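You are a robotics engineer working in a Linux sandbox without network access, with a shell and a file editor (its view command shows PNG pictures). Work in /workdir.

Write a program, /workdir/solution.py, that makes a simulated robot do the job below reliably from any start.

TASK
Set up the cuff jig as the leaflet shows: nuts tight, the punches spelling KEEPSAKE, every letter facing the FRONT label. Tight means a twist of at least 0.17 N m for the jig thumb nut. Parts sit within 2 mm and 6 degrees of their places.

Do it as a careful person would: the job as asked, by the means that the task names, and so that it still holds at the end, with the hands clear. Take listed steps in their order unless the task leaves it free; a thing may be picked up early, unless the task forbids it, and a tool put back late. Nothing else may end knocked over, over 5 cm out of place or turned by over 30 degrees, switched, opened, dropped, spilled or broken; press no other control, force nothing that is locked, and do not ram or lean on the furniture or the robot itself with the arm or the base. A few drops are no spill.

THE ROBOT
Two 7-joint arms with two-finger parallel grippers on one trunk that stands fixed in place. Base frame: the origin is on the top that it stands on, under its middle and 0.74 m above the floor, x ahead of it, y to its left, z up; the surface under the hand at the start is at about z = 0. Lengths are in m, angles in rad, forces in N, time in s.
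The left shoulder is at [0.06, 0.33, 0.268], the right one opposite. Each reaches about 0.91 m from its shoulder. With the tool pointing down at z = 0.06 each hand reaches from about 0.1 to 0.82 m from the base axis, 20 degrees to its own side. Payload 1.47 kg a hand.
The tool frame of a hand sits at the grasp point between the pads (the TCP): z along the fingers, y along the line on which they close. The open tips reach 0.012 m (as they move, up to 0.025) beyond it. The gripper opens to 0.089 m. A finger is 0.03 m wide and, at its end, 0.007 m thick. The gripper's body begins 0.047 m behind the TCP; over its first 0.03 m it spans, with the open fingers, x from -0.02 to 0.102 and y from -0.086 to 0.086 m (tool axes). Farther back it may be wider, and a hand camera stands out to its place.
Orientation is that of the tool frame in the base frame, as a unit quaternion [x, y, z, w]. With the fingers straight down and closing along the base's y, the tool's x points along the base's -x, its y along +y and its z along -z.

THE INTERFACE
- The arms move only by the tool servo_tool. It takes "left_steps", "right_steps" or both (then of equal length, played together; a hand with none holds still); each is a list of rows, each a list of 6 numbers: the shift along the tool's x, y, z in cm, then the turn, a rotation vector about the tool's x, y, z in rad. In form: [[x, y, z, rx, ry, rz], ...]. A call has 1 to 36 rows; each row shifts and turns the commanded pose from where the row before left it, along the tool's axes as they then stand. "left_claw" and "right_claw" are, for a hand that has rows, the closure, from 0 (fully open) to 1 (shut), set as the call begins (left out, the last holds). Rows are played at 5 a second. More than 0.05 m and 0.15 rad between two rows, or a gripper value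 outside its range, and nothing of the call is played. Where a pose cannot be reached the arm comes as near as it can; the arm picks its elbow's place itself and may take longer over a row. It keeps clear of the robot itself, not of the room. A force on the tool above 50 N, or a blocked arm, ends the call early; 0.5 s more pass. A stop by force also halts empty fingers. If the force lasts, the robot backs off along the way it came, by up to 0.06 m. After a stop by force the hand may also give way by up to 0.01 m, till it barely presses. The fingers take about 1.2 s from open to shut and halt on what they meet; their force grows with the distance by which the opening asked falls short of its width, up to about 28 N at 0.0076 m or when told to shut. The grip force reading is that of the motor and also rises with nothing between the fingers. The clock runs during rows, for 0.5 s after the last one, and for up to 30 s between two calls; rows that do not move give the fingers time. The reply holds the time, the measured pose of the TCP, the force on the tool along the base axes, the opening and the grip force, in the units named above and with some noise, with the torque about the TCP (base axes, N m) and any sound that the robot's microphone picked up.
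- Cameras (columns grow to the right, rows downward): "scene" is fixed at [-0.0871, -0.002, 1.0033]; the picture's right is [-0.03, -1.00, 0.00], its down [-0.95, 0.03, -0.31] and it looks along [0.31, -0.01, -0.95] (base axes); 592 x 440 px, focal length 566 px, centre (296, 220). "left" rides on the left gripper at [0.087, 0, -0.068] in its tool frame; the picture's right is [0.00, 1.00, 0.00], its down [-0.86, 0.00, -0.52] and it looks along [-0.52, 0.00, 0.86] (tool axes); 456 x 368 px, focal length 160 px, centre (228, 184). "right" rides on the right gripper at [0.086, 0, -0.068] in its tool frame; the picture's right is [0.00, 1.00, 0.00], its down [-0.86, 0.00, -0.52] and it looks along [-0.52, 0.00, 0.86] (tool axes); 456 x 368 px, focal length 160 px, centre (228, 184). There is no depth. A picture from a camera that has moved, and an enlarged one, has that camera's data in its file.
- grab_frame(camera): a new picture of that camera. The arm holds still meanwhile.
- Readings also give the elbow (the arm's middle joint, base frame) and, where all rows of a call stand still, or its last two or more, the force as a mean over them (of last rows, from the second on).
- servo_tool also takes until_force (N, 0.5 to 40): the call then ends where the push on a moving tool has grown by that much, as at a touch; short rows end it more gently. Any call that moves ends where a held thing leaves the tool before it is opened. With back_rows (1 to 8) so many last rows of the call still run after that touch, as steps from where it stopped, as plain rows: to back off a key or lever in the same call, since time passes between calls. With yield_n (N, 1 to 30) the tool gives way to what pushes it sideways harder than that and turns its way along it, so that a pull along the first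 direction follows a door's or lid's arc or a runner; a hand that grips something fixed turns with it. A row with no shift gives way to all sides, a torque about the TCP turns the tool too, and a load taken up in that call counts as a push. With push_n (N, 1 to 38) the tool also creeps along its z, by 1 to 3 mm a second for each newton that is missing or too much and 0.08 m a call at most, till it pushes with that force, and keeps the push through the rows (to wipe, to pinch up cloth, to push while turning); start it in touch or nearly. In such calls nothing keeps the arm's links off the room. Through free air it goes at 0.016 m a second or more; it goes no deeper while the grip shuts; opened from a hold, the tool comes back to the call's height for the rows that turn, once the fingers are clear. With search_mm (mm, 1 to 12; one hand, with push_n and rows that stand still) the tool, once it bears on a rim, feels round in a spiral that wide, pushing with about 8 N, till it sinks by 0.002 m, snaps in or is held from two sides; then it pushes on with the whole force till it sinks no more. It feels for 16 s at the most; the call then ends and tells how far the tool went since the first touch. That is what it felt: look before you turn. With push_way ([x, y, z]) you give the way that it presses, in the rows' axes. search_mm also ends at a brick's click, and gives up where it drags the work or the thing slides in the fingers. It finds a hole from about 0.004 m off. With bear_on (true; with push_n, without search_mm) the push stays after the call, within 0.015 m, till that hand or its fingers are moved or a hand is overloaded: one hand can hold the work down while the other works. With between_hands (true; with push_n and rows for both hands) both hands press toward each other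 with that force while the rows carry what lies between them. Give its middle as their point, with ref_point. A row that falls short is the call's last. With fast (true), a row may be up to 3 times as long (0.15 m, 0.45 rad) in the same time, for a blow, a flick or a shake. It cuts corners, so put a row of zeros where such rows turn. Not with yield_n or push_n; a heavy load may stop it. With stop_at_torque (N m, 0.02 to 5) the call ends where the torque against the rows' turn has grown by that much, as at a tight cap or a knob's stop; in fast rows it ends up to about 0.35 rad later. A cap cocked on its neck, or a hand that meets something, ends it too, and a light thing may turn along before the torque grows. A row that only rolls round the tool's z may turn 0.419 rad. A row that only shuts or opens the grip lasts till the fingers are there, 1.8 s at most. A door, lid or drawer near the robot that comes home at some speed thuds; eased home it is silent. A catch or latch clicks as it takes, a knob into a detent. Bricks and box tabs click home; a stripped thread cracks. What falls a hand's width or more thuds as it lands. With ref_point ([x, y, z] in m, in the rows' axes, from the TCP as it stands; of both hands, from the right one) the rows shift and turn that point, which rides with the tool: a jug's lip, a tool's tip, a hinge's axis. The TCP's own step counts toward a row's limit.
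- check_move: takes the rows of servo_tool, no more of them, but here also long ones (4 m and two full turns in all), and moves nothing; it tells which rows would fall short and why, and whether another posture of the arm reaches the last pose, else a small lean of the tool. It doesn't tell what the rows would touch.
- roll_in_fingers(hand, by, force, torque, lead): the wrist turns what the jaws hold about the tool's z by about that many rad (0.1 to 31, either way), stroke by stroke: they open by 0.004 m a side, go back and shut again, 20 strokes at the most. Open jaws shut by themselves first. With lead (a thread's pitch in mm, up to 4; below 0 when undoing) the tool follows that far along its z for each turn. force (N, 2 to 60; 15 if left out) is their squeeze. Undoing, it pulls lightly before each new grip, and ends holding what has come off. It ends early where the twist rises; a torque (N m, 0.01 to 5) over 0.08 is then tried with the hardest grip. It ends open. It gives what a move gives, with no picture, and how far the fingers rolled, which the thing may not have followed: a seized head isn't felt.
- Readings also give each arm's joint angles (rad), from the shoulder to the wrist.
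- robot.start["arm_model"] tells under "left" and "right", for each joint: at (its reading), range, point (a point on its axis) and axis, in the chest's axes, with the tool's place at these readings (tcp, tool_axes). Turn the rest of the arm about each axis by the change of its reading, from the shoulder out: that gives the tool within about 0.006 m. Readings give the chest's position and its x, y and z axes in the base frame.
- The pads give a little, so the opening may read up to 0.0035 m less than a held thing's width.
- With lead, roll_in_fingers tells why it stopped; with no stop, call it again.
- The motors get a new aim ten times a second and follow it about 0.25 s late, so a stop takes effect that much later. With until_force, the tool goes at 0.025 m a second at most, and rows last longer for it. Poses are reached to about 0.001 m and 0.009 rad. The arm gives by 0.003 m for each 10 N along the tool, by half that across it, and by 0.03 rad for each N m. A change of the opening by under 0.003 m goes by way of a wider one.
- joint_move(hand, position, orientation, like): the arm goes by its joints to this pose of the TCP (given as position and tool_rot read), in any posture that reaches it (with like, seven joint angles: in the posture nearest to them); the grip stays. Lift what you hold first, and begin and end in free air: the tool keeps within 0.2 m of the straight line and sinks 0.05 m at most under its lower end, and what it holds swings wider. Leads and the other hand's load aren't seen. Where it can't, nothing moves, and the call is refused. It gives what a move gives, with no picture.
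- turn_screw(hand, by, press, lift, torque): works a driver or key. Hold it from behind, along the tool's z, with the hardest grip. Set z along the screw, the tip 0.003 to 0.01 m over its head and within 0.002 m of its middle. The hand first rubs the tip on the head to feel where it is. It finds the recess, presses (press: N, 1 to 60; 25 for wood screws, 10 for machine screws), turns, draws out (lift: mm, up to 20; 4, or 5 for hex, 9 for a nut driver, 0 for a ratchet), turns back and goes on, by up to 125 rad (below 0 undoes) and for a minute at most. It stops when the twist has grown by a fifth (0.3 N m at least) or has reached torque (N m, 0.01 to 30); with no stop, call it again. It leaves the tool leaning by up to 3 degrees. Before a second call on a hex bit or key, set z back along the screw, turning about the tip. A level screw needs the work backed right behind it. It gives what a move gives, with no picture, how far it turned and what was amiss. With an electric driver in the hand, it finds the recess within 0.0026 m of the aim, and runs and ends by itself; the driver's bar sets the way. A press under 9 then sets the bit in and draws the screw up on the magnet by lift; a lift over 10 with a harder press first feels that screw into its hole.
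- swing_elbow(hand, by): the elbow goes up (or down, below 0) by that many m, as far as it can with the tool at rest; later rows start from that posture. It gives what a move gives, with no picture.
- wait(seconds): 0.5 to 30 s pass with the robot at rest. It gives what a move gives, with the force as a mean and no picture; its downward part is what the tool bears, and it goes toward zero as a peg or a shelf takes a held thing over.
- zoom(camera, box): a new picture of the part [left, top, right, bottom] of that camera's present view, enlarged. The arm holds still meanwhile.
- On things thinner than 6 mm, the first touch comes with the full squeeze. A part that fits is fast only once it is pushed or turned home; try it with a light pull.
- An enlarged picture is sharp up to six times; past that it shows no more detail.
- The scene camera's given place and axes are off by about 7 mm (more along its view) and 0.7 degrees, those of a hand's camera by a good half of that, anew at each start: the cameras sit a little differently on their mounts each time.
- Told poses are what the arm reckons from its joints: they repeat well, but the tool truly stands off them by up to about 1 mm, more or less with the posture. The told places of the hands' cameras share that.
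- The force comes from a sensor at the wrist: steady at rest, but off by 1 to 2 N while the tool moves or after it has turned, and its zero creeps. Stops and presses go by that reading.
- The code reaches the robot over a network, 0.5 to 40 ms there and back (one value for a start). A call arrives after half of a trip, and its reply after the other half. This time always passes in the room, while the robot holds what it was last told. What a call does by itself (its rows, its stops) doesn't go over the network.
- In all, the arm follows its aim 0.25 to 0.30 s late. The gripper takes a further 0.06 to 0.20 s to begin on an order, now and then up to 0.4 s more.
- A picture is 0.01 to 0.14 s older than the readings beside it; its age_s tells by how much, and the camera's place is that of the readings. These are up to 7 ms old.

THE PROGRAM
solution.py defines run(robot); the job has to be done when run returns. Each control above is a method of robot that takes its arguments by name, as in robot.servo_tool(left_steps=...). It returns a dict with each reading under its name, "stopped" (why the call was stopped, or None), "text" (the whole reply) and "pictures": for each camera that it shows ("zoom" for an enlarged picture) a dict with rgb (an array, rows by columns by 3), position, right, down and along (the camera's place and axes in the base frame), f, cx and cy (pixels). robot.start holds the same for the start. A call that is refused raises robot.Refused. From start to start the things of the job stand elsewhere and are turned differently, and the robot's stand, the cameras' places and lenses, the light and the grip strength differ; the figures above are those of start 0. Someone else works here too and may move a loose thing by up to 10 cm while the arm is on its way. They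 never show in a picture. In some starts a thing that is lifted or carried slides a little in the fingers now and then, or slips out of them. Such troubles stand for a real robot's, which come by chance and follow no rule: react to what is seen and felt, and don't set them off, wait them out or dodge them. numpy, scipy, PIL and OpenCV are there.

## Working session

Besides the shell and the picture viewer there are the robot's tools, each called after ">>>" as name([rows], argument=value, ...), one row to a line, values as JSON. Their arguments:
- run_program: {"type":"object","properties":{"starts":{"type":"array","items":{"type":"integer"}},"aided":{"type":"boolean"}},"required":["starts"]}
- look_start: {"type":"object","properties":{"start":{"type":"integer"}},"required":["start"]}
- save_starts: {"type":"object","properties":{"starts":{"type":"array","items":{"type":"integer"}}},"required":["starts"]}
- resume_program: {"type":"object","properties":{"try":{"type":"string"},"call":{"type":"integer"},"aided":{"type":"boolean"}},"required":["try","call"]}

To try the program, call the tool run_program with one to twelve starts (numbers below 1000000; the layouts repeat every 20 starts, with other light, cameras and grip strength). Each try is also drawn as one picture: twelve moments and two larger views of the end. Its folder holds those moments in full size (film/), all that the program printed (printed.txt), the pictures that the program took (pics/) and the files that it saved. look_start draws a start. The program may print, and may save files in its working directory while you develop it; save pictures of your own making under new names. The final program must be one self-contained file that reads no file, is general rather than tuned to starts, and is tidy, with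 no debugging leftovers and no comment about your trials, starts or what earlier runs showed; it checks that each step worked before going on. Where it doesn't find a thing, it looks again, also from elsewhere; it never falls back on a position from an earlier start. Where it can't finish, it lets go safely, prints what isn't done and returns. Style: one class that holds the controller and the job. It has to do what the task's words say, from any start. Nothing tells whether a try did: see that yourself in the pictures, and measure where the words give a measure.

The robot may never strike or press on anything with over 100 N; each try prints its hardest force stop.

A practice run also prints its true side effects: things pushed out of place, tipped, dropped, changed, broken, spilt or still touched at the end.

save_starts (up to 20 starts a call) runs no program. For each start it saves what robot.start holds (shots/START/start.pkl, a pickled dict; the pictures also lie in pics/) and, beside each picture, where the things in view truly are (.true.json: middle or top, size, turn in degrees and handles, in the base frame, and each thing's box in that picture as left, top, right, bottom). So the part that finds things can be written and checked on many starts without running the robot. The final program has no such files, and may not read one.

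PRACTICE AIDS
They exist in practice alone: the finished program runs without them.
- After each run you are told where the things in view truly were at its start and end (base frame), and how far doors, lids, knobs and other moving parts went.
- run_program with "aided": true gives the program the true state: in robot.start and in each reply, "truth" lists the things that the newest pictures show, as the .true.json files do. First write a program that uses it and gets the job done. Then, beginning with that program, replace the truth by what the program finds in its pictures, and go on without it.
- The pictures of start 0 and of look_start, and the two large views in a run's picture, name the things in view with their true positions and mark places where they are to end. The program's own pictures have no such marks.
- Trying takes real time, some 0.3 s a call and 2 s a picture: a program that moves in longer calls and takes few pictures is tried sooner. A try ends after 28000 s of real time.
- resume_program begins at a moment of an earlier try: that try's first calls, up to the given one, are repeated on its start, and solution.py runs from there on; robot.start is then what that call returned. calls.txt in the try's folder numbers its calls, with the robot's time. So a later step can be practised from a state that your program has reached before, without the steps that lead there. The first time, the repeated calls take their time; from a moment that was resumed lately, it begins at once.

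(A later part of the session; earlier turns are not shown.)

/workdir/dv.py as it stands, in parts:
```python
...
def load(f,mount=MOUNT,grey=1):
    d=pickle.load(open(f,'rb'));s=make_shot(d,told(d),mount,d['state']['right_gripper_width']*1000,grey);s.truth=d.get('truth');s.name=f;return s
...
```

```bash
cd /workdir && sed -n 381,1000p src/d_job.py
```

```text
            match, letter, pose = read_punch(pose, shots, self.scene())
            takers = [punch for punch in waiting if punch.letter == letter and punch.pose is None]
            if quality > 0.45 and match > 0.68 and takers:
                takers[0].pose = pose

    def survey(self):
        """Find the jig, calibrate the camera on it, and find everything else."""
        for shots in self.overviews():
            for pose in detect(JIG, shots[:1], self.floor, count=2)[0] if shots else []:
                self.jig.pose = raised(levelled(pose, (0, 1), 30), self.floor - pose[2, 3])
                if self.calibrate():
                    break
            if self.mounts:
                break
        else:
            raise RuntimeError("the jig was not found")
        self.floor = self.jig.pose[2, 3]
        ring = placed(self.jig.pose, loop(square(0, 125, 50, 0))[:, :3])
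        mat = np.median(shots[0].rgb[cell(shots[0], project(shots[0], ring))], 0)
        self.grey = mat / mat.mean()
        self.find_front()
        shots = next(self.overviews())
        self.map_table(shots)
        self.locate(self.rack, shots)
        self.read_rack()
        for part in (self.bar, *self.nuts, self.blank):
            self.locate(part, shots)

    # ------------------------------------------------------------ planning

    def destinations(self, part):
        """(base, poses in its frame) that a part may be taken to: its seat, else places to regrasp it."""
        yield self.jig, part.seat @ part.shape.alike
        heights = self.relief(3, part)
        if part.shape is PUNCH:
            mouths = (self.rack.pose @ RACK_STANDS)[:, :3, 3]
            empty = RACK_STANDS[heights[map_cell(mouths)] < self.floor + 26]
            yield self.rack, (empty[:, None] @ yawed([0, 90, 180, 270])).reshape(-1, 4, 4)
        room = np.minimum(self.room, cv2.distanceTransform(np.uint8(heights < self.floor + 1.5), cv2.DIST_L2, 3))
        spots = frame(np.pad(np.argwhere(room[::8, ::8] > 25) * 8 + MAP_CORNER, ((0, 0), (0, 1))))
        spots = spots[distinct(spots, room[map_cell(spots[:, :3, 3])], 4, 70, 360)]
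        for stances in part.shape.stances:
            foot = placed(stances[0], part.shape.points)[:, 2].min()
            poses = spots[:, None, None] @ yawed(np.arange(0, 360, 45))[:, None] @ raised(stances, self.floor - foot)
            poses = poses.reshape(-1, 4, 4)
            yield None, poses[room[map_cell(placed(poses, part.shape.points[::7]))].min(1) > 8]

    def grasp_judge(self, part):
        """A function that prices the risk of a tool pose at the part: infinite if it is not possible."""
        tight, easy, wide = (self.relief(margin, part) for margin in (1, 3, 7))
        fingers, body = hand_skin(part.shape.widths.max())

        def price(tool):
            way = np.array([backed(tool, distance) for distance in (0, 12, 30)])
            if headroom(tight, way, fingers) < -1.2 or headroom(wide, way, body) < 3:
                return np.inf
            spare = self.posture(tool)[1]
            if spare < 0.05:
                return np.inf
            failures = sum(np.all(np.less(apart(tool, pose), (12, 20))) for pose in self.blocked_poses)
            return (headroom(easy, way, fingers) < 0) + 8 * max(0, 0.2 - spare) + 4 * failures
        return price

    def plan(self, part):
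        """The cheapest way to move a part on: a grasp, its width, and a destination."""
        shape, price = part.shape, self.grasp_judge(part)
        corners = np.vstack([corners_of(box) for box in hand_boxes(shape.widths.max())])
        lowest = min(self.floor, placed(part.pose, shape.points)[:, 2].min()) - 1.2

        def leaning(tools):
            tilt = np.degrees(np.arccos(-tools[..., 2, 2].clip(-1, 1)))
            bottom = (tools[..., 2, :3] @ corners.T).min(-1) + tools[..., 2, 3]
            return np.where((tilt < 92) & (bottom > lowest) & (abs(tools[..., 2, 1]) < 0.72), (tilt / 25) ** 2, np.inf)

        picks = part.pose @ shape.grasps
        first_cost = shape.costs + leaning(picks)
        usable = np.flatnonzero(np.isfinite(first_cost))
        pick_price = cache(lambda index: price(picks[index]))
        for base, places in self.destinations(part):
            goals = base.pose @ places if base else places
            costs = first_cost[usable] + leaning(goals[:, None] @ shape.grasps[usable])
            best, least = None, 30.0
            for goal, index in zip(*np.unravel_index(np.argsort(costs, axis=None), costs.shape)):
                cost, index = costs[goal, index], usable[index]
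                if cost >= least:
                    break
                cost += pick_price(index)
                tool = goals[goal] @ shape.grasps[index]
                cost += price(tool) if cost < least else 0
                if cost < least:
                    view = placed(raised(goals[goal], shape.entry + 4), corners_of(shape.bounds))
                    cost += 3 * screened(view, (raised(tool, shape.entry) @ MOUNT)[:3, 3], self.scene(part)).mean()
                if cost < least:
                    best, least = Record(grasp=shape.grasps[index], width=shape.widths[index], base=base, place=places[goal]), cost
            if best:
                return best
        raise RuntimeError(f"the {part.name} lies where the hand can't take it")

    # ------------------------------------------------------------ handling

    def holds(self, plan):
        return abs(self.opening - plan.width + 1) < 3.5

    def let_go(self, plan):
        self.grip(plan.width + 2 * FINGER_GAP)
        self.servo([backed(self.tool, 35)], pace=15)

    def pick(self, part, plan):
        """Grip a part, after a last look at it from close by; True if it is in the fingers."""
        tool = part.pose @ plan.grasp
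        above = backed(tool, 32)
        if not (self.travel(above) and self.servo([above], plan.width + 2 * FINGER_GAP, pace=20)):
            self.blocked_poses.append(tool)
            return False
        self.grip(plan.width + 2 * FINGER_GAP)
        pose = self.track(part, self.close_ups(part.shape, [part.pose]))
        if pose is None:
            return False
        part.pose, tool = pose, pose @ plan.grasp
        self.settle(backed(tool, 24), 1.0)
        self.servo([tool], pace=4, until_force=5)
        if apart(self.tool, tool)[0] < 4:
            self.grip(0)
            if self.holds(plan):
                return True
        self.blocked_poses.append(tool)
        self.let_go(plan)
        return False

    def carry(self, part, plan):
        """Lift a gripped part and bring it over its destination; True if it is still held."""
        in_hole = part.shape is PUNCH and part.pose[2, 2] > 0.96
        self.servo([frame(22 * part.pose[:3, 2] if in_hole else 8 * UP) @ self.tool], pace=10)
        if self.holds(plan):
            goal = (plan.base.pose @ plan.place if plan.base else plan.place) @ plan.grasp
            points = np.vstack([*hand_skin(plan.width), placed(inv(plan.grasp), part.shape.points)])
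            self.servo(self.route(goal, points, 10, part)[::3], pace=25)
        return self.holds(plan)

    def sight(self, part, plan):
        """See how the part sits in the fingers and where its destination is; returns the tool's goal."""
        shape, expected = part.shape, self.tool @ inv(plan.grasp)
        goal = plan.base.pose @ plan.place if plan.base else plan.place
        shots = self.close_ups(shape, [expected, raised(goal, shape.entry / 2)])
        tool = shots[0].tool
        expected, axes, members = tool @ inv(plan.grasp), tool[:3, :3], [(shape, np.eye(4))]
        leeway = (1, 0.1, 1, 0.1, 1.5, 0.2)
        pose, quality = fit(members, expected, shots, leeway, axes, reach=1)
        slid, scores = climb(shape, np.array([expected] * 24), shots, np.array([6, 0, 6, 0, 8, 0]), axes)
        for guess in slid[distinct(slid, scores, 4, 1.5, 3)]:
            other, better = fit(members, guess, shots, leeway, axes, reach=1)
            if better > quality + 0.04:
                pose, quality = other, better
        if quality < 0.35:
            return None
        plan.grasp = inv(pose) @ tool
        if plan.base:
            base = self.track(plan.base, shots, [(shape, pose)])
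            if base is None:
                return None
            goal = base @ plan.place
        return goal @ plan.grasp

    def lower(self, goal, shape):
        """Feel the way down to a goal; returns how far above it the tool was stopped."""
        gap = self.tool[2, 3] - goal[2, 3]
        for _ in range(4):
            self.servo([raised(self.tool, -gap - 2)], pace=1 + shape.entry / 15, until_force=4)
            before, gap = gap, self.tool[2, 3] - goal[2, 3]
            if gap < shape.short or gap > min(shape.entry - 2, before - 2):
                break
        return gap

    def put(self, part, plan):
        """Set a carried part down at its destination; True if it went all the way."""
        shape, price = part.shape, self.grasp_judge(part)
        for _ in range(8):
            goal = self.sight(part, plan) if self.holds(plan) else None
            if goal is None:
                return False
            hover = raised(goal, shape.entry + 4 if plan.base else 6)
            far = apart(self.tool, hover)[0] > 3
            self.settle(hover, 1.0 if far or shape is PUNCH else 0.4)
            if not far:
                if self.lower(goal, shape) < shape.short:
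                    return True
                self.servo([hover], pace=10)
        return False

    def seated(self, part):
        """Whether the part's last seen pose is its seat on the jig."""
        off = inv(self.jig.pose @ part.seat) @ part.pose
        if part.shape is NUT:
            return norm(off[:2, 3]) < 1.8 and -8 < off[2, 3] < 3 and off[2, 2] > 0.99
        return (norm(off[:3, 3]) < 1.9 and apart(off, part.shape.alike)[1].min() < 5
                and abs(off[2, 0]) * part.shape.bounds[0, 1] < 1.1)

    def mount(self, part):
        """Bring a part to its seat, by as many moves as it takes, looking after each one."""
        for _ in range(12):
            if part.pose is None:
                self.locate(part)
            if self.seated(part):
                part.mounted = True
                return
            plan, seen = self.plan(part), None
            if self.pick(part, plan):
                down = self.carry(part, plan) and self.put(part, plan)
                part.pose = self.tool @ inv(plan.grasp)
                self.let_go(plan)
                if down and part.shape is PUNCH:
                    seen = self.track(part, self.close_ups(PUNCH, [part.pose]))
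            if seen is None:
                self.grip(89)
                self.locate(part)
            else:
                part.pose = seen
        raise RuntimeError(f"the {part.name} did not go into its seat")

    def wrench(self, nut, jig):
        """Tool pose on the axis of a nut's stud, with the pads round the nut's rim."""
        stud = (jig @ nut.seat)[:3, 3]
        return downward([*stud[:2], nut.pose[2, 3] - 3 + fingertip(24)], self.bearing(stud) - 180)

    def tighten(self, nut):
        """Run a nut down and tighten it, with an arm that has room to turn there."""
        if self.posture(self.wrench(nut, self.jig.pose))[1] < 0.22:
            self.use("left" if self.hand == "right" else "right")
            if self.hand not in self.mounts and not self.calibrate():
                raise RuntimeError(f"the {self.hand} camera does not see the jig")
        for _ in range(3):
            above = raised(self.wrench(nut, self.jig.pose), 25)
            if self.travel(above) and self.servo([above], 36, pace=20):
                self.grip(36)
                jig = self.track(self.jig, [self.photograph(nut.pose[None, :3, 3], 50)])
                if jig is not None:
                    nut.tight = self.screw(self.wrench(nut, jig))
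                    self.grip(36)
                    self.servo([raised(self.tool, 35)], pace=15)
            self.grip(89)
            nut.mounted = False
            self.locate(nut)
            self.locate(self.jig)
            nut.mounted = self.seated(nut)
            nut.tight = nut.tight and nut.mounted and nut.pose[2, 3] < self.bar.pose[2, 3] + 18.2
            if nut.tight or not nut.mounted:
                return
        raise RuntimeError(f"the {nut.name} did not come tight")

    def screw(self, tool):
        """Roll the nut under the tool until the twist is reached; True if it was."""
        self.settle(raised(tool, 14))
        self.servo([tool], pace=3, until_force=5)
        for _ in range(5):
            if abs(self.tool[2, 3] - tool[2, 3] + 3) > 6 or norm((self.tool - tool)[:2, 3]) > 3:
                break
            self.state = self.robot.roll_in_fingers(hand=self.hand, by=31, lead=1.0, torque=TWIST)
            if "torque" in (self.state["stopped"] or ""):
                return True
        return False

    # ------------------------------------------------------------ the job

    def run(self):
        try:
            self.use("right")
            self.survey()
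            for part in (self.blank, self.bar, *self.nuts):
                self.mount(part)
            for nut in self.nuts:
                self.tighten(nut)
            if self.hand != "right":
                self.use("right")
                self.locate(self.jig)
            for part in self.punches:
                self.mount(part)
        except RuntimeError as trouble:
            print("Not done:", trouble)
        self.withdraw()


def run(robot):
    CuffJigJob(robot).run()
```

```bash
cd /workdir && cat src/z_dev.py; cat src/s_*.py
```

```text
# ================= development harness =================
import pickle, time, traceback, zlib
np.set_printoptions(precision=1, suppress=True, linewidth=200)
LOG = None
def six(T): return np.r_[T[:3, 3], turn_of(T)]
def ypr(T):
    return np.r_[T[:3, 3], Rotation.from_matrix((T @ frame(turn=[0, 180, 0]))[:3, :3]).as_euler('ZYX', degrees=True)]
def log(*a):
    print(*a, file=LOG, flush=True)
class Recorder:
    def __init__(s, robot):
        s.r, s.start, s.Refused, s.n, s.truth = robot, robot.start, robot.Refused, 0, []
        s.f = open('rec.pkl', 'wb'); pickle.dump(robot.start, s.f)
    def __getattr__(s, name):
        def call(**kw):
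            s.n += 1
            try: out = getattr(s.r, name)(**kw)
            except s.Refused as e:
                pickle.dump((name, kw, str(e)), s.f); log('   ', s.n, name, 'REFUSED', e, np.round(kw.get('position', 0), 3).tolist()); raise
            pickle.dump((name, kw, out), s.f); s.f.flush()
            if name != 'zoom':
                h = kw.get('hand') or [k for k in kw if k.endswith('_steps')][0][:-6]
                T = frame(1000 * np.array(out[h + '_position']), Rotation.from_quat(out[h + '_tool_rot']).as_rotvec(degrees=True))
                extra = {k: v for k, v in out.items() if k[:4] not in ('left', 'righ', 'ches', 'text', 'trut', 'pict', 'stop', 't')}
                log('     .', s.n, name[:5], h[0], 't', out['t'], ypr(T), 'w', round(1000 * out[h + '_gripper_width'], 1), 'F', out[h + '_force'], *(['T', out[h + '_torque'], 'q', out[h + '_joint angles']] if name[:4] == 'roll' or out['stopped'] else []), out['stopped'] or '', extra or '')
            else: s.truth = out.get('truth') or []; log('     .', s.n, 'zoom')
            return out
        return call
NAMES = dict(steel='cuff jig', copper='copper cuff blank', blue='blue guide bar', brass='jig thumb nut', dark='cuff punch', wood='')
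def err(job, shape, pose):
    c = [t for t in job.robot.truth if t['name'] == NAMES[shape.colour]]
    if not c or pose is None: return ''
    t = min(c, key=lambda t: norm(np.array(t['centre']) * 1000 - pose[:3, 3]))
    return 'ERR %s tilt %s/%.1f' % (pose[:3, 3] - np.array(t['centre']) * 1000 + UP * 33.5 * (shape is JIG), t['tilt'], np.degrees(np.arccos(min(1, pose[2, 2]))))
_fit = fit
QS = []
def fit(*a, **k):
    out = _fit(*a, **k); QS.append(round(float(out[1]), 2)); return out
def show(v):
    if isinstance(v, np.ndarray): return six(v) if v.shape == (4, 4) else v if v.size < 8 else '..'
    if isinstance(v, Record): return v.name if hasattr(v, 'name') else ('grasp', six(v.grasp), v.base and v.base.name, six(v.place)) if hasattr(v, 'grasp') else '.'
    if isinstance(v, (list, tuple)): return '[%d]' % len(v)
    return v
def hook(name):
    f = getattr(CuffJigJob, name)
    def g(self, *a, **k):
        big = name in ('mount', 'tighten', 'survey', 'locate', 'review')
        if name in ('mount', 'tighten', 'review'): pickle.dump(snapshot(self), open('snap_%d.pkl' % self.robot.n, 'wb'))
        if big: log('>>', name, *[show(v) for v in a[:1]], 'call', self.robot.n)
        del QS[:]; t = time.process_time()
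        old = a[1].grasp if name == 'sight' else None
        out = f(self, *a, **k)
        more = ''
        if name in ('recognise', 'track'): more = err(self, a[0].shape, out)
        if name == 'sight': more = 'slid %s %s' % (six(inv(old) @ a[1].grasp @ inv(old)) * 0 + np.r_[inv(a[1].grasp)[:3, 3] - inv(old)[:3, 3], turn_of(inv(a[1].grasp) @ old)], err(self, a[0].shape, self.tool @ inv(a[1].grasp)))
        if name == 'calibrate' and out: more = '%s %s' % (self.mounts[self.hand][:3, 3] - MOUNT[:3, 3], err(self, JIG, self.jig.pose))
        if name == 'read_rack': more = [(p.letter, err(self, PUNCH, p.pose) or (p.pose is not None)) for p in self.punches]
        if name == 'seated': more = six(inv(self.jig.pose @ a[0].seat) @ a[0].pose)
        if name == 'settle': more = np.r_[self.tool[:3, 3] - a[0][:3, 3], turn_of(self.tool @ inv(a[0]))]
        if not big: log('  ', name, *[show(v) for v in a[:1] if name != 'settle'], '->', show(out), QS[:14] or '', more, 'cpu %.1f' % (time.process_time() - t))
        del QS[:]
        return out
    setattr(CuffJigJob, name, g)
def snapshot(job):
    return dict(hand=job.hand, mounts=job.mounts, grey=job.grey, floor=job.floor, offsets=job.offsets,
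                maps=zlib.compress(pickle.dumps((np.uint16(job.ground.round()), np.uint8(job.room > 0)))),
                things=[(t.pose, t.mounted, t.tight) for t in [job.jig, job.rack, *job.parts]])
def restore(job, s):
    job.hand, job.mounts, job.grey, job.floor, job.offsets = s['hand'], s['mounts'], s['grey'], s['floor'], s['offsets']
    g, r = pickle.loads(zlib.decompress(s['maps'])); job.ground = np.float32(g); job.room = cv2.distanceTransform(r, cv2.DIST_L2, 3)
    for t, v in zip([job.jig, job.rack, *job.parts], s['things']): t.pose, t.mounted, t.tight = v
for _n in 'mount tighten survey locate review recognise track sight calibrate read_rack seated settle plan pick carry put lower screw find_front set_aside'.split():
    if hasattr(CuffJigJob, _n): hook(_n)
def scenario(job):
    job.run()
def run(robot):
    global LOG
    LOG = open('log.txt', 'w')
    job = CuffJigJob(Recorder(robot))
    try: scenario(job)
    except Exception: log(traceback.format_exc()); print(traceback.format_exc()[-600:])
    log('END', job.state['t'], [(p.name, p.mounted) for p in job.parts if not p.mounted], [n.tight for n in job.nuts])
def scenario(job):
    job.use('right'); job.survey()
    for part in (job.blank, job.bar, *job.nuts): job.mount(part)
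```

```bash
cd /workdir && grep -v '^     \.' runs/008_start0/log.txt | cut -c1-220; echo; sed -n '/>> mount/,$p' runs/008_start0/log.txt | grep '^     \.' | grep -v zoom | cut -c1-200 | head -40
```

```text
>> survey call 1
   calibrate -> True [0.62, 0.69, 0.68, 0.71] [0.4 3.6 4.9] ERR [-0.4 -0.1 -0.2] tilt 0/0.0 cpu 1.6
   find_front -> None   cpu 0.1
>> locate rack call 21
   recognise rack -> [230.   95.9   8.5   0.    0.  -89.9] [0.76, 0.76, 0.76, 0.44, 0.42]  cpu 0.2
   read_rack -> None [0.93, 0.9, 0.96, 0.9, 0.92, 0.83, 0.9, 0.93] [('K', 'ERR [-0.4 -0.3  0.4] tilt 0/0.3'), ('E', 'ERR [-0.4 -0.   0.4] tilt 0/0.3'), ('E', 'ERR [-0.4 -0.1  0.1] tilt 0/0.2'), ('P', 'ERR [-0.4 -0.2  0.4
>> locate guide bar call 33
   recognise guide bar -> [ 314.6 -355.8   18.5   -0.2   -0.2  -71.4] [0.74, 0.74, 0.73, 0.74, 0.35, 0.74, 0.41, 0.36] ERR [-0.4  0.2  0.5] tilt 0/0.3 cpu 1.1
>> locate left nut call 43
   recognise left nut -> [ 234.7 -289.9   15.    -0.    -0.   -33.7] [0.94, 0.37, 0.39, 0.49, 0.54, 0.5] ERR [-0.3  0.1 -0. ] tilt 0/0.0 cpu 0.4
>> locate right nut call 49
   recognise right nut -> [ 234.7 -355.2   15.1   -0.    -0.   -31.2] [0.44, 0.95, 0.51, 0.4, 0.38, 0.51] ERR [-0.3 -0.2  0.1] tilt 0/0.0 cpu 0.3
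   recognise right nut -> [ 234.5 -354.8   15.2    0.    -0.   172.8] [0.94, 0.94, 0.39, 0.48, 0.37, 0.94, 0.49] ERR [-0.5  0.2  0.2] tilt 0/0.0 cpu 0.4
>> locate blank call 61
   recognise blank -> [ 334.6 -120.1   21.3    0.     0.   -89.9] [0.81, 0.8, 0.8, 0.62, 0.61, 0.81, 0.8] ERR [-0.4 -0.1  0.3] tilt 0/0.0 cpu 0.4
>> mount blank call 67
   seated blank -> False  [  0.1 135.  -15.1  -0.    0.    0. ] cpu 0.0
   plan blank -> ('grasp', array([   0. ,   -0. ,   23.1, -180. ,    0. ,    0. ]), 'jig', array([ 0.,  0., 28.,  0.,  0.,  0.]))   cpu 0.2
   track blank -> [ 334.9 -119.9   21.3    0.     0.   -89.9] [0.93] ERR [-0.1  0.1  0.3] tilt 0/0.0 cpu 0.0
   settle -> None  [ 0.6 -0.2  0.1 -0.   0.  -0.1] cpu 0.0
   pick blank -> True   cpu 0.1
   carry blank -> False   cpu 0.0
>> locate blank call 80
   recognise blank -> [ 254.  -115.6    8.6   -0.    -0.   -90.7] [0.85, 0.85, 0.85, 0.85, 0.85, 0.47, 0.84, 0.85] ERR [ 0.   0.4 -0.4] tilt 0/0.0 cpu 0.4
   recognise blank -> [ 254.  -115.7    9.6    0.1   -0.1   89.4] [0.77, 0.77, 0.78, 0.78, 0.78, 0.77, 0.77, 0.77] ERR [-0.   0.3  0.6] tilt 0/0.1 cpu 0.4
   seated blank -> False  [ -4.3  54.4 -26.7   0.1  -0.  179.3] cpu 0.0
Traceback (most recent call last):
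  File "solution.py", line 1423, in run
    try: scenario(job)
         ~~~~~~~~^^^^^
  File "solution.py", line 1428, in scenario
    for part in (job.blank, job.bar, *job.nuts): job.mount(part)
                                                 ~~~~~~~~~^^^^^^
  File "solution.py", line 1395, in g
    out = f(self, *a, **k)
  File "solution.py", line 1264, in mount
    plan, seen = self.plan(part), None
                 ~~~~~~~~~^^^^^^
  File "solution.py", line 1395, in g
    out = f(self, *a, **k)
  File "solution.py", line 1155, in plan
    raise RuntimeError(f"the {part.name} lies where the hand can't take it")
RuntimeError: the blank lies where the hand can't take it

END 181.9 [('blank', False), ('guide bar', False), ('left nut', False), ('right nut', False), ('punch 1 (K)', False), ('punch 2 (E)', False), ('punch 3 (E)', False), ('punch 4 (P)', False), ('punch 5 (S)', False), ('punc

     . 68 joint r t 147.1 [ 334.9 -120.2   76.7   90.1   -0.    -0. ] w 88.8 F [-1.1, -1.0, 0.0]  
     . 69 servo r t 148.8 [ 334.1 -120.    76.    90.     0.     0. ] w 24.3 F [-1.3, -0.3, -0.1]  
     . 70 servo r t 149.6 [ 334.1 -120.    76.    90.     0.     0. ] w 24.3 F [-1.4, -0.7, 0.1]  
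     . 73 servo r t 150.5 [ 335.5 -120.1   68.4   90.     0.     0. ] w 24.3 F [-1.1, -0.5, -0.1]  
     . 74 servo r t 152.4 [ 334.6 -120.    44.3   90.1   -0.    -0. ] w 24.3 F [0.2, -0.4, 0.3]  
     . 75 servo r t 153.8 [ 334.6 -119.9   44.3   90.1   -0.    -0. ] w 16.0 F [0.3, -0.2, -0.1]  
     . 76 servo r t 154.5 [ 334.2 -120.1   52.2   90.1   -0.    -0. ] w 16.0 F [0.1, -0.2, 0.0]  
     . 77 servo r t 157.2 [ 200.3 -120.    76.7   90.    -0.1   -0.4] w 0.0 F [0.1, -0.1, 0.2] T [0.03, 0.01, -0.01] q [0.812, -0.497, 0.218, 2.986, 0.162, 0.646, 2.443] stopped in row 9 (right hand):
     . 78 servo r t 158.6 [ 200.1 -120.    76.5   90.    -0.1   -0.4] w 24.8 F [0.2, -0.2, 0.1]  
     . 79 servo r t 159.7 [ 199.7 -119.9  112.    90.    -0.1   -0.4] w 24.8 F [0.0, -0.5, -0.1]  
     . 80 servo r t 161.4 [ 199.9 -119.8  112.    90.    -0.1   -0.4] w 88.8 F [-0.1, 0.0, 0.0]  
     . 81 joint r t 162.6 [ 200.4 -120.   188.4  116.2   -0.1   -0.2] w 88.8 F [0.1, -0.2, 0.0]  
     . 83 joint r t 165.8 [ 200.3 -119.8  188.7 -123.7    0.1   -0.1] w 88.8 F [0.3, -0.4, 0.2]  
     . 85 joint r t 168.9 [ 200.7 -120.1  188.4   -3.8    0.1    0.1] w 88.8 F [1.2, 0.6, -0.1]  
     . 87 joint r t 175.6 [ 254.  -115.9  143.6  108.     0.2    0. ] w 88.8 F [0.0, -0.5, 0.2]  
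     . 89 joint r t 178.7 [ 253.8 -115.7  143.1 -132.     0.1    0. ] w 88.8 F [-0.2, -0.3, 0.2]  
     . 91 joint r t 181.9 [ 254.  -115.7  143.5  -12.1    0.1    0.1] w 88.8 F [1.1, 0.7, -0.2]  
```

```bash
cd /workdir && sed -n '/>> mount/,$p' runs/008_start1/log.txt | grep -v 'zoom' | cut -c1-200 | head -120
```

```text
>> mount blank call 69
   seated blank -> False  [  -0.2  135.   -15.1    0.2    0.  -179.9] cpu 0.0
   plan blank -> ('grasp', array([   0. ,   -0. ,   23.1, -180. ,    0. ,    0. ]), 'jig', array([ 0.,  0., 28.,  0.,  0.,  0.]))   cpu 0.2
     . 70 joint r t 144.6 [335.9 -70.3  75.4 -90.1   0.1  -0.1] w 88.7 F [-0.1, -0.8, 0.2]  
     . 71 servo r t 145.9 [334.8 -70.   76.4 -90.2  -0.4   0.2] w 24.8 F [-0.1, -0.5, 0.6]  
     . 72 servo r t 146.7 [334.9 -70.   76.4 -90.2  -0.4   0.2] w 24.8 F [0.0, -0.7, 0.5]  
   track blank -> [335.5 -70.5  21.   -0.1   0.1  89.9] [0.94] ERR [ 0.5 -0.5  0. ] tilt 0/0.1 cpu 0.0
     . 75 servo r t 147.5 [335.4 -70.4  68.3 -90.2  -0.3  -0.3] w 24.8 F [0.2, -0.8, 0.3]  
   settle -> None  [-0.1  0.1  0.2 -0.2  0.3 -0.1] cpu 0.0
     . 76 servo r t 149.4 [335.6 -69.9  43.4 -90.   -0.    0.2] w 24.8 F [-0.2, -0.1, 0.2]  
     . 77 servo r t 150.6 [335.6 -69.9  43.5 -90.   -0.    0.2] w 16.0 F [-0.2, 0.0, 0.3]  
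   pick blank -> True   cpu 0.1
     . 78 servo r t 151.3 [335.1 -70.3  52.  -90.2   0.    0.2] w 16.0 F [0.1, -0.2, -0.2]  
     . 79 servo r t 158.5 [200.6 -70.6  75.   90.2   0.   -0.2] w 16.0 F [-0.5, -0.5, -0.3]  
   carry blank -> True   cpu 0.1
   track jig -> [200.5 -69.8   8.2   0.    0.  -90. ] [0.95] ERR [ 0.5  0.2 -0.3] tilt 0/0.0 cpu 0.1
   sight blank -> [ 200.5  -70.1   58.7  127.2 -127.3    0.1]  slid [-0.3  0.  -0.5  0.  -0.1 -0. ] ERR [ 0.7 -0.3  0.5] tilt 0/0.2 cpu 0.5
     . 82 servo r t 159.9 [200.7 -70.6  66.6  90.2  -0.1   0.4] w 16.0 F [-0.1, -0.4, -0.4]  
   settle -> None  [ 0.2 -0.5 -0.1  0.2  0.4  0.2] cpu 0.0
   track jig -> [200.2 -69.4   8.2  -0.    0.  -90.1] [0.84] ERR [ 0.2  0.6 -0.3] tilt 0/0.0 cpu 0.1
   sight blank -> [ 200.2  -69.9   58.4  127.1 -127.3    0.1]  slid [-0.2  0.  -0.3 -0.  -0.  -0. ] ERR [0.5 0.9 0.4] tilt 0/0.4 cpu 0.6
     . 85 servo r t 161.2 [200.8 -69.5  66.7  89.7  -0.   -0.2] w 16.0 F [-0.3, -0.4, -0.2]  
     . 86 servo r t 162.0 [199.4 -70.6  66.2  89.7  -0.   -0.2] w 16.0 F [0.2, 0.1, -0.1]  
     . 87 servo r t 162.7 [200.7 -69.8  65.9  90.2   0.6   0. ] w 16.0 F [-0.1, -0.8, 0.1]  
     . 88 servo r t 163.5 [200.6 -69.8  67.   90.2   0.1  -0.2] w 16.0 F [0.1, -0.2, -0.2]  
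   settle -> None  [ 0.4  0.1  0.6  0.  -0.2  0.3] cpu 0.0
     . 89 servo r t 165.8 [200.5 -69.5  58.6  90.1   0.1  -0.1] w 16.0 F [-0.7, 0.1, 0.4] T [-0.05, -0.06, 0.0] q [0.618, -0.26, 0.513, 2.854, 0.248, 0.529, 2.47] stopped in row 9 (right hand): the fo
   lower [ 200.2  -69.9   58.4  127.1 -127.3    0.1] -> 0.24785487858292043   cpu 0.0
   put blank -> True   cpu 1.2
     . 90 servo r t 166.8 [200.5 -69.5  58.5  90.1   0.1  -0.1] w 24.8 F [-0.6, 0.5, -0.1]  
     . 91 servo r t 168.1 [199.9 -70.   93.7  90.2  -0.3   0.2] w 24.8 F [-0.4, 0.5, -0.7]  
     . 92 servo r t 170.1 [200.1 -69.9  93.7  90.1  -0.3   0.2] w 88.7 F [-0.6, 0.3, -0.4]  
>> locate blank call 92
     . 93 joint r t 171.4 [200.7 -69.2 171.6 121.8   0.1  -0.2] w 88.7 F [-0.3, 0.5, -0.5]  
     . 95 joint r t 174.6 [ 200.8  -68.8  170.9 -118.2    0.1   -0.1] w 88.7 F [-0.2, 0.3, 0.0]  
     . 97 joint r t 177.7 [200.4 -69.  171.6   1.8   0.1   0.1] w 88.7 F [-0.1, 0.7, -0.4]  
   recognise blank -> [200.7 -69.4  35.9  -0.1   0.1  90.1] [0.8, 0.8, 0.76, 0.74, 0.78, 0.8, 0.8, 0.81] ERR [ 0.7 -0.4 -0.1] tilt 0/0.2 cpu 0.5
   seated blank -> True  [  -0.7    0.2   -0.2    0.3    0.  -179.8] cpu 0.0
>> mount guide bar call 98
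   seated guide bar -> False  [179.8 190.3 -26.    0.   -0.3   0. ] cpu 0.0
   plan guide bar -> ('grasp', array([ -0. ,   0. ,  19.8,   0. , 180. ,   0. ]), 'jig', array([ 0.,  0., 44.,  0.,  0.,  0.]))   cpu 0.0
     . 99 joint r t 180.8 [ 390.5 -250.5  117.1  -90.    -0.1   -0.2] w 88.7 F [-0.2, 0.5, 0.2]  
     . 100 servo r t 182.3 [ 390.3 -249.1   78.1  -90.2   -0.6    0. ] w 34.7 F [-0.2, 0.3, -0.4]  
     . 101 servo r t 183.0 [ 390.3 -249.1   78.2  -90.2   -0.6    0. ] w 34.7 F [-0.4, 0.4, -0.5]  
   track guide bar -> [ 390.3 -250.5   26.3   -0.2   -0.2  -90.1] [0.93] ERR [ 0.3 -0.5  0.3] tilt 0/0.2 cpu 0.1
     . 104 servo r t 183.9 [ 391.  -251.    69.8  -90.2   -0.2    0. ] w 34.7 F [-0.5, 0.3, -0.2]  
     . 105 servo r t 184.7 [ 389.8 -249.9   69.8  -90.2   -0.1    0.1] w 34.7 F [-0.5, 0.1, -0.2]  
   settle -> None  [-0.5  0.5 -0.3  0.2 -0.1 -0.1] cpu 0.0
     . 106 servo r t 186.4 [ 390.3 -251.3   46.4  -90.2   -0.1    0.1] w 34.7 F [-0.2, 0.5, 0.0]  
     . 107 servo r t 187.8 [ 390.3 -251.3   46.4  -89.7   -0.1    0.1] w 25.8 F [-0.9, 0.5, 0.7]  
   pick guide bar -> True   cpu 0.2
     . 108 servo r t 188.5 [ 390.5 -251.1   53.3  -89.7   -0.2   -0. ] w 25.8 F [0.3, 0.9, -2.4]  
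     . 109 servo r t 192.9 [201.2 -69.3 114.6 -90.2  -0.2   0.1] w 25.8 F [0.0, 0.5, -2.2]  
   carry guide bar -> True   cpu 0.0
   track jig -> [200.4 -70.3   8.1  -0.   -0.  -90.1] [1.0] ERR [ 0.4 -0.3 -0.4] tilt 0/0.0 cpu 0.1
   sight guide bar -> [200.4 -71.1  72.1 127.3 127.3  -0. ]  slid [ 0.8  0.   0.1 -0.  -0.   0.1] ERR [ 0.2 -0.6  0.6] tilt 0/0.3 cpu 0.7
     . 112 servo r t 194.4 [200.5 -71.4 108.9 -90.2   0.1   0.1] w 25.8 F [0.0, 0.0, -2.4]  
   settle -> None  [ 0.1 -0.3 -0.2  0.1 -0.1 -0.2] cpu 0.0
   track jig -> [200.5 -70.1   8.1  -0.   -0.  -90.1] [1.0] ERR [ 0.5 -0.1 -0.4] tilt 0/0.0 cpu 0.1
   sight guide bar -> [ 200.6  -70.9   72.2 -127.3 -127.2   -0.1]  slid [-0.  -0.   0.1 -0.  -0.1  0. ] ERR [ 0.5 -0.6  0.9] tilt 0/0.1 cpu 0.6
     . 115 servo r t 195.8 [201.  -70.  109.4 -90.2   0.2   0.1] w 25.8 F [0.0, 0.1, -2.3]  
     . 116 servo r t 196.5 [200.3 -71.4 109.7 -89.9  -0.2  -0. ] w 25.8 F [0.4, 0.0, -1.8]  
     . 117 servo r t 197.3 [200.5 -70.8 109.2 -89.9  -0.2  -0. ] w 25.8 F [0.1, 0.3, -1.9]  
   settle -> None  [-0.1  0.1  0.  -0.2 -0.   0.1] cpu 0.0
     . 118 servo r t 200.7 [200.7 -71.1  72.3 -90.   -0.2   0. ] w 25.8 F [-0.3, -0.2, -2.7] T [0.02, -0.04, 0.0] q [0.644, -0.318, 0.48, 2.847, 0.257, 0.597, -0.682] stopped in row 13 (right hand): t
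   lower [ 200.6  -70.9   72.2 -127.3 -127.2   -0.1] -> 0.13632419918830863   cpu 0.0
   put guide bar -> True   cpu 1.4
     . 119 servo r t 201.9 [200.7 -71.   72.3 -90.   -0.2   0. ] w 34.3 F [-0.1, 0.3, 0.1]  
     . 120 servo r t 203.0 [200.1 -71.1 108.  -90.    0.3   0.2] w 34.3 F [-0.1, 0.2, -0.8]  
     . 121 servo r t 204.8 [200.1 -70.9 108.1 -90.    0.3   0.2] w 88.7 F [-0.1, 0.0, -0.4]  
>> locate guide bar call 121
     . 122 servo r t 205.5 [200.2 -71.  115.6 -90.    0.4   0.1] w 88.7 F [0.0, -0.3, -0.6]  
     . 123 joint r t 209.4 [200.8 -70.1 187.8 121.4  -0.   -0.3] w 88.7 F [0.1, 0.0, -0.2]  
     . 125 joint r t 212.6 [ 200.7  -70.   187.  -118.7   -0.    -0.2] w 88.7 F [0.2, -0.3, 0.0]  
     . 127 joint r t 215.7 [200.6 -70.2 186.8   1.5   0.1   0.1] w 88.7 F [0.0, 0.4, -0.1]  
     . 129 joint r t 223.2 [201.  -69.6 122.5 121.7  14.9  -0.2] w 88.7 F [-0.2, -0.4, -0.4]  
     . 131 joint r t 226.7 [ 200.3  -69.2  123.  -118.6   15.2   -0.1] w 88.7 F [0.0, 0.1, 0.0]  
     . 133 joint r t 230.2 [201.1 -69.3 122.6   1.5  14.8  -0.3] w 88.7 F [0.3, 0.5, -0.2]  
   recognise guide bar -> [ 200.9  -69.7   51.9  127.2 -127.3    0.1] [0.73, 0.74, 0.79, 0.79, 0.61, 0.73, 0.73, 0.57, 0.49] ERR [-0.1  0.3 -0.1] tilt 0/179.9 cpu 1.6
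   seated guide bar -> False  [  -0.4    0.5   -0.3 -180.    -0.    -0.1] cpu 0.0
   plan guide bar -> ('grasp', array([ 14. ,  -0. , -14. , -68.9,   0. , 166.3]), None, array([348. ,  70. , 114.1, -35.2, -84.9, -35.2]))   cpu 0.1
   pick guide bar -> False   cpu 0.0
     . 135 servo r t 232.7 [201.1 -69.3 122.6   1.5  14.8  -0.3] w 88.7 F [0.2, 0.6, 0.0]  
>> locate guide bar call 135
     . 136 joint r t 238.5 [201.2 -69.5 187.1 121.8  -0.1   0.1] w 88.7 F [0.0, 0.4, -0.6]  
     . 138 joint r t 241.6 [ 201.1  -69.6  186.9 -118.4   -0.2    0. ] w 88.7 F [0.1, -0.2, 0.2]  
     . 140 joint r t 244.8 [201.  -69.6 186.6   1.6  -0.    0.1] w 88.7 F [0.3, 0.8, -0.4]  
     . 142 joint r t 252.1 [200.9 -69.4 121.9 121.8  15.    0.1] w 88.7 F [0.1, -0.2, -0.4]  
     . 144 joint r t 255.6 [ 201.7  -69.   122.2 -118.8   15.2   -0.2] w 88.7 F [0.4, 0.1, -0.3]  
     . 146 joint r t 259.1 [201.  -69.3 121.9   1.6  14.9  -0. ] w 88.7 F [0.4, 0.5, -0.2]  
   recognise guide bar -> [ 201.1  -69.9   51.8  127.2 -127.2    0.2] [0.72, 0.79, 0.62, 0.52, 0.63, 0.79, 0.73, 0.53, 0.45] ERR [ 0.1  0.1 -0.2] tilt 0/179.8 cpu 1.6
   seated guide bar -> False  [  -0.2    0.6   -0.3 -180.    -0.1   -0.2] cpu 0.0
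   plan guide bar -> ('grasp', array([ -6. ,  -0. , -14. , -68.9,   0. , 166.3]), None, array([ 308. , -282. ,  114.1,    0. ,  -90. ,    0. ]))   cpu 0.1
   pick guide bar -> False   cpu 0.0
     . 148 servo r t 261.6 [201.1 -69.4 121.9   1.5  14.9  -0. ] w 88.7 F [0.3, 0.5, -0.7]  
>> locate guide bar call 148
     . 149 joint r t 267.4 [201.2 -69.8 186.7 121.7   0.1   0.1] w 88.7 F [0.2, -0.1, -0.2]  
     . 151 joint r t 270.6 [ 201.2  -69.8  186.4 -118.5    0.     0.2] w 88.7 F [0.2, 0.0, -0.2]  
     . 153 joint r t 273.7 [201.1 -69.8 186.5   1.6  -0.    0.2] w 88.7 F [0.0, 0.5, 0.0]  
     . 155 joint r t 281.1 [198.7 -69.9 124.6 121.8  15.1  -0.1] w 88.7 F [-0.1, -0.3, 0.0]  
     . 157 joint r t 284.6 [ 198.9  -69.9  124.3 -118.2   15.    -0. ] w 88.7 F [0.1, -0.1, -0.2]  
     . 159 joint r t 288.1 [198.9 -69.8 124.4   1.7  15.1  -0. ] w 88.7 F [-0.3, 0.2, -0.2]  
   recognise guide bar -> [ 200.9  -69.7   51.8  127.1 -127.3    0.2] [0.79, 0.73, 0.64, 0.8, 0.73, 0.8, 0.72, 0.52, 0.46] ERR [-0.1  0.3 -0.2] tilt 0/179.8 cpu 1.5
   seated guide bar -> False  [  -0.4    0.5   -0.3 -180.    -0.    -0.3] cpu 0.0
   plan guide bar -> ('grasp', array([-26. ,  -0. , -14. , -68.9,   0. , 166.3]), None, array([348. , 142. , 114.1,   0. , -90. ,   0. ]))   cpu 0.2
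     . 161 joint r t 292.2 [201.1 -43.8 119.2 -90.   44.8  -0.1] w 88.7 F [0.0, 0.2, -0.6]  
     . 162 servo r t 293.7 [201.2 -43.6  98.5 -90.5  44.8  -0.1] w 34.7 F [-0.2, 0.3, -0.2]  
     . 163 servo r t 294.5 [201.2 -43.6  98.6 -90.5  44.8  -0.1] w 34.7 F [-0.2, 0.1, -0.2]  
   track guide bar -> [ 201.   -69.9   51.9  127.2 -127.2    0.2] [0.8] ERR [ 0.   0.1 -0.1] tilt 0/179.8 cpu 0.1
     . 166 servo r t 295.4 [201.4 -43.6  89.5 -90.   44.8  -0.1] w 34.7 F [0.2, 0.0, -0.1]  
   settle -> None  [ 0.4  0.3 -0.3 -0.   0.1  0. ] cpu 0.0
     . 167 servo r t 297.1 [200.7 -43.6  65.6 -90.1  44.8  -0.1] w 34.7 F [0.4, 0.0, 0.7]  
     . 168 servo r t 298.4 [200.5 -43.5  65.7 -89.6  44.7   0.5] w 25.8 F [0.5, -0.1, 0.0]  
   pick guide bar -> True   cpu 0.1
     . 169 servo r t 299.2 [200.  -44.5  72.9 -89.5  44.7   0.6] w 25.8 F [0.1, 0.2, -2.7]  
     . 170 servo r t 306.2 [ 362.2  141.9  130.2 -179.9  -45.    -0.1] w 25.8 F [0.1, -0.1, -2.3]  
   carry guide bar -> True   cpu 0.0
   sight guide bar -> [362.2 142.   87.9 166.1  -0.  -69.3] [0.88, 0.88] slid [-0.4  0.   0.1  0.   0.3 -0. ] ERR [-0.1 -0.1  0.4] tilt 90/90.3 cpu 0.4
     . 173 servo r t 307.8 [ 361.4  143.2   94.1 -179.8  -44.8    0. ] w 25.8 F [-1.7, 0.4, 0.6]  
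     . 174 servo r t 308.6 [ 361.9  142.2   94.2 -179.4  -45.5   -0.5] w 25.8 F [-1.8, 1.3, 0.4]  
```

```bash
cd /workdir && sed -n '/>> mount/,$p' runs/008_start10/log.txt | grep -v '^     \.' | cut -c1-200 | head -60
```

```text
>> mount blank call 69
   seated blank -> False  [ -0.1 134.9 -15.7  -0.2   0.  180. ] cpu 0.0
   plan blank -> ('grasp', array([ -0. ,   0. ,  23.1,   0. , 180. ,   0. ]), 'jig', array([ 0.,  0., 28.,  0.,  0.,  0.]))   cpu 0.2
   track blank -> [ 334.9 -119.    19.8   -0.1    0.1   90. ] [0.97] ERR [-0.1  1.  -1.2] tilt 0/0.1 cpu 0.0
   settle -> None  [ 0.6 -0.1  0.2 -0.1  0.  -0. ] cpu 0.0
   pick blank -> True   cpu 0.1
   carry blank -> True   cpu 0.0
   track jig -> [ 200.1 -119.9    7.4   -0.    -0.   -89.9] [0.84] ERR [ 0.1  0.1 -1.1] tilt 0/0.0 cpu 0.1
   sight blank -> [ 200.1 -120.6   58.3 -127.  -127.4   -0.2]  slid [ 0.7 -0.  -0.1 -0.  -0.2  0.1] ERR [ 0.4 -0.9 -1. ] tilt 0/0.2 cpu 0.6
   settle -> None  [-0.3  0.4  0.5  0.3 -0.1  0. ] cpu 0.0
   track jig -> [ 199.9 -120.     7.4   -0.    -0.   -89.9] [0.81] ERR [-0.1 -0.  -1.1] tilt 0/0.0 cpu 0.1
   sight blank -> [ 200.  -120.7   58.2 -127.1 -127.3   -0.1]  slid [ 0.  -0.  -0.2 -0.   0.1 -0. ] ERR [-0.2 -0.4 -1. ] tilt 1/0.3 cpu 0.5
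   settle -> None  [0.8 0.2 0.7 0.3 0.  0.1] cpu 0.0
   lower [ 200.  -120.7   58.2 -127.1 -127.3   -0.1] -> 0.04513156726433465   cpu 0.0
   put blank -> True   cpu 1.2
>> locate blank call 93
   recognise blank -> [ 200.1 -119.1   35.4    0.     0.   -89.6] [0.79, 0.69, 0.66, 0.68, 0.67, 0.78, 0.78, 0.78] ERR [ 0.1  0.9 -0.6] tilt 0/0.0 cpu 0.3
   seated blank -> True  [-0.6  0.   0.  -0.   0.   0.4] cpu 0.0
>> mount guide bar call 100
   seated guide bar -> False  [ 250.4  159.6  -29.6 -152.1   15.    -3.6] cpu 0.0
   plan guide bar -> ('grasp', array([ -7.2,   0. , -26.9,  23.5,  -0. , 178.5]), None, array([348. ,  62. , 113.4,  35.2,  84.9, -35.2]))   cpu 0.3
   pick guide bar -> False   cpu 0.0
>> locate guide bar call 101
   recognise guide bar -> [ 359.6 -370.    21.9 -101.7  124.   -29.5] [0.81, 0.67, 0.65, 0.43, 0.57, 0.81, 0.66, 0.62, 0.62] ERR [ 0.6  0.  -1.1] tilt 28/153.2 cpu 1.7
   seated guide bar -> False  [ 250.3  159.5  -29.5 -152.5   15.1   -3.5] cpu 0.0
   plan guide bar -> ('grasp', array([  6.2,   0. , -23. ,   0. , -15. ,   0. ]), None, array([348. ,  62. , 113.4, 100.8, -41.8, 100.8]))   cpu 0.3
   pick guide bar -> False   cpu 0.0
>> locate guide bar call 114
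   recognise guide bar -> [ 359.6 -370.    22.  -101.6  123.8  -29.7] [0.8, 0.69, 0.56, 0.57, 0.62, 0.8, 0.67, 0.58, 0.6] ERR [ 0.6 -0.  -1. ] tilt 28/152.9 cpu 1.6
   seated guide bar -> False  [ 250.4  159.5  -29.4 -152.3   15.    -3.5] cpu 0.0
   plan guide bar -> ('grasp', array([ 53.9,   0. , -24.1,   0. , -30. ,   0. ]), None, array([ 300. , -250. ,  113.4,  -69.3,  -69.3,  -69.3]))   cpu 0.4
   track guide bar -> [ 359.7 -369.2   22.1 -101.6  123.8  -29.7] [0.88] ERR [ 0.7  0.8 -0.9] tilt 28/152.9 cpu 0.1
   settle -> None  [ 0.8  0.2 -0.1  0.   0.1 -0. ] cpu 0.0
   pick guide bar -> True   cpu 0.2
   carry guide bar -> True   cpu 0.1
   sight guide bar -> [ 300.1 -274.1  167.   -90.7  -90.6  -52.4] [0.91, 0.91] slid [ 0.2 -0.  -0.1 -0.  -0.  -0.1] ERR [-0.5  0.3 -1.1] tilt 90/89.7 cpu 0.4
   settle -> None  [ 0.1  0.2 -0.1  0.  -0.1 -0.2] cpu 0.0
   sight guide bar -> [ 300.1 -274.1  166.9  -90.8  -90.6  -52.3] [0.88, 0.88] slid [ 0.   0.  -0.1 -0.  -0.  -0. ] ERR [-0.7  0.3 -0.6] tilt 90/90.0 cpu 0.5
   settle -> None  [ 0.1  0.2 -0.   0.  -0.2 -0.2] cpu 0.0
   lower [ 300.1 -274.1  166.9  -90.8  -90.6  -52.3] -> 0.051681003211854204   cpu 0.0
   put guide bar -> True   cpu 0.9
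>> locate guide bar call 146
   recognise guide bar -> [ 301.4 -250.1  113.4  -69.8  -68.9  -69.8] [0.62, 0.57, 0.36, 0.32] ERR [ 0.4  0.9 -0.6] tilt 90/90.0 cpu 0.3
   seated guide bar -> False  [130.5 101.3  62.   -0.6 -90.   -0.6] cpu 0.0
   plan guide bar -> ('grasp', array([   5.1,    0. ,   19.1,   -0. , -165. ,   -0. ]), 'jig', array([  0.,   0.,  44.,   0.,   0., 180.]))   cpu 0.4
   track guide bar -> None [0.33]  cpu 0.1
   pick guide bar -> False   cpu 0.1
>> locate guide bar call 160
   recognise guide bar -> [ 301.5 -250.   113.5  -69.7  -69.   -69.7] [0.34, 0.37, 0.19, 0.26, 0.15, 0.69, 0.67, 0.34, 0.31] ERR [ 0.5  1.  -0.5] tilt 90/90.0 cpu 1.2
   seated guide bar -> False  [130.3 101.3  62.1  -0.5 -90.   -0.5] cpu 0.0
   plan guide bar -> ('grasp', array([   5.1,    0. ,   19.1,   -0. , -165. ,   -0. ]), 'jig', array([  0.,   0.,  44.,   0.,   0., 180.]))   cpu 0.3
   track guide bar -> None [0.33]  cpu 0.1
   pick guide bar -> False   cpu 0.1
>> locate guide bar call 181
   recognise guide bar -> [ 301.5 -249.9  113.7  -69.5  -69.1  -69.5] [0.32, 0.3, 0.29, 0.2, 0.18, 0.67, 0.64, 0.31, 0.3] ERR [ 0.5  1.1 -0.3] tilt 90/90.0 cpu 1.8
   seated guide bar -> False  [130.2 101.4  62.3  -0.3 -90.   -0.3] cpu 0.0
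   plan guide bar -> ('grasp', array([   5.1,    0. ,   19.1,   -0. , -165. ,   -0. ]), 'jig', array([  0.,   0.,  44.,   0.,   0., 180.]))   cpu 0.6
   track guide bar -> [ 301.4 -248.9  113.9  -69.2  -69.3  -69.2] [0.43] ERR [ 0.4  2.1 -0.1] tilt 90/90.0 cpu 0.1
   settle -> None  [-0.6 -0.3 -0.2 -0.4 -0.1 -0.3] cpu 0.0
   pick guide bar -> True   cpu 0.2
```

```bash
cd /workdir && cat dv.py && cat > rp.py <<'EOF'
import pickle, numpy as np, cv2
def recs(path):
    f=open(path+'/rec.pkl','rb'); out=[('start',{},pickle.load(f))]
    while True:
        try: out.append(pickle.load(f))
        except EOFError: return out
def sheet(R, ns, out, cols=3, scale=1.0):
    ims=[]
    for n in ns:
        if R[n][0]!='zoom': continue
        im=np.ascontiguousarray(R[n][2]['pictures']['zoom']['rgb'][...,::-1]).copy()
        im=cv2.resize(im,(int(640*scale),int(516*scale)),interpolation=cv2.INTER_AREA)
        cv2.putText(im,str(n),(5,20),0,0.7,(0,0,255),2); ims.append(im)
    while len(ims)%cols: ims.append(0*ims[0])
    cv2.imwrite(out,np.vstack([np.hstack(ims[i:i+cols]) for i in range(0,len(ims),cols)]))
if __name__=='__main__':
    import sys
    R=recs(sys.argv[1]); ns=[]
    for a in sys.argv[4:]:
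        ns+=list(range(int(a.split('-')[0]),int(a.split('-')[-1])+1))
    sheet(R,ns,'v/s.png',int(sys.argv[2]),float(sys.argv[3]))
EOF
python3 rp.py runs/008_start1 3 1.0 124-134; ls -la runs/008_start1 | head -20; df -h /workdir | tail -1
```

```text
import pickle,glob,time,sys,os
exec(open('/workdir/src/a_geo.py').read()+open('/workdir/src/b_vis.py').read())
np.set_printoptions(precision=2,suppress=True,linewidth=170)
def told(d):
    T=np.eye(4);T[:3,:3]=Rotation.from_matrix(np.c_[d['right'],d['down'],d['along']]).as_matrix();T[:3,3]=np.array(d['position'])*1000
    return T@inv(MOUNT)
def load(f,mount=MOUNT,grey=1):
    d=pickle.load(open(f,'rb'));s=make_shot(d,told(d),mount,d['state']['right_gripper_width']*1000,grey);s.truth=d.get('truth');s.name=f;return s
def six(T): return np.r_[T[:3,3],turn_of(T)]
def draw(shot,items,scene=(),whole=False,dots=True):
    im=np.uint8(shot.rgb.clip(0,255)).copy()
    if whole: shot=Record(**{**vars(shot),'clear':np.pad(np.ones_like(shot.clear)[3:-3,3:-3],3)})
    for sh,T in items:
        e=measure(shot,sh,T,.4,[*items,*scene])
        for u,o,f in zip(project(shot,e.points),e.offsets,e.found): cv2.circle(im,(int(u[0]*16),int(u[1]*16)),10,((0,255,0) if abs(o)<.3 else (255,255,0)) if f and abs(o)<.5 else (255,0,0),-1,cv2.LINE_AA,4)
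    return im
def sheet(out,ims,cols=4):
    ims=[np.uint8(np.dstack([i]*3)*255) if i.ndim==2 else i for i in ims]
    while len(ims)%cols:ims.append(ims[0]*0)
    cv2.imwrite(out,np.vstack([np.hstack(ims[i:i+cols]) for i in range(0,len(ims),cols)])[...,::-1])
total 94692
drwxr-xr-x  4 agent agent     4096 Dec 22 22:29 .
drwxr-xr-x 18 agent agent     4096 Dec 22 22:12 ..
-rw-r--r--  1 agent agent    10315 Jan  1  1970 calls.txt
drwxr-xr-x  2 agent agent     4096 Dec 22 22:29 film
-rw-r--r--  1 agent agent  1500695 Jan  1  1970 film.png
-rw-r--r--  1 agent agent    55909 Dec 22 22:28 log.txt
drwxr-xr-x  2 agent agent    16384 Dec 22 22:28 pics
-rw-r--r--  1 agent agent      525 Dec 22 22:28 printed.txt
-rw-r--r--  1 agent agent 95233964 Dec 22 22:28 rec.pkl
-rw-r--r--  1 agent agent    20074 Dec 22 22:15 snap_69.pkl
-rw-r--r--  1 agent agent    20074 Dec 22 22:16 snap_98.pkl
-rw-r--r--  1 agent agent    73669 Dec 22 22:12 solution.py
/dev/vda        252G  2.0G   80G   3% /
```

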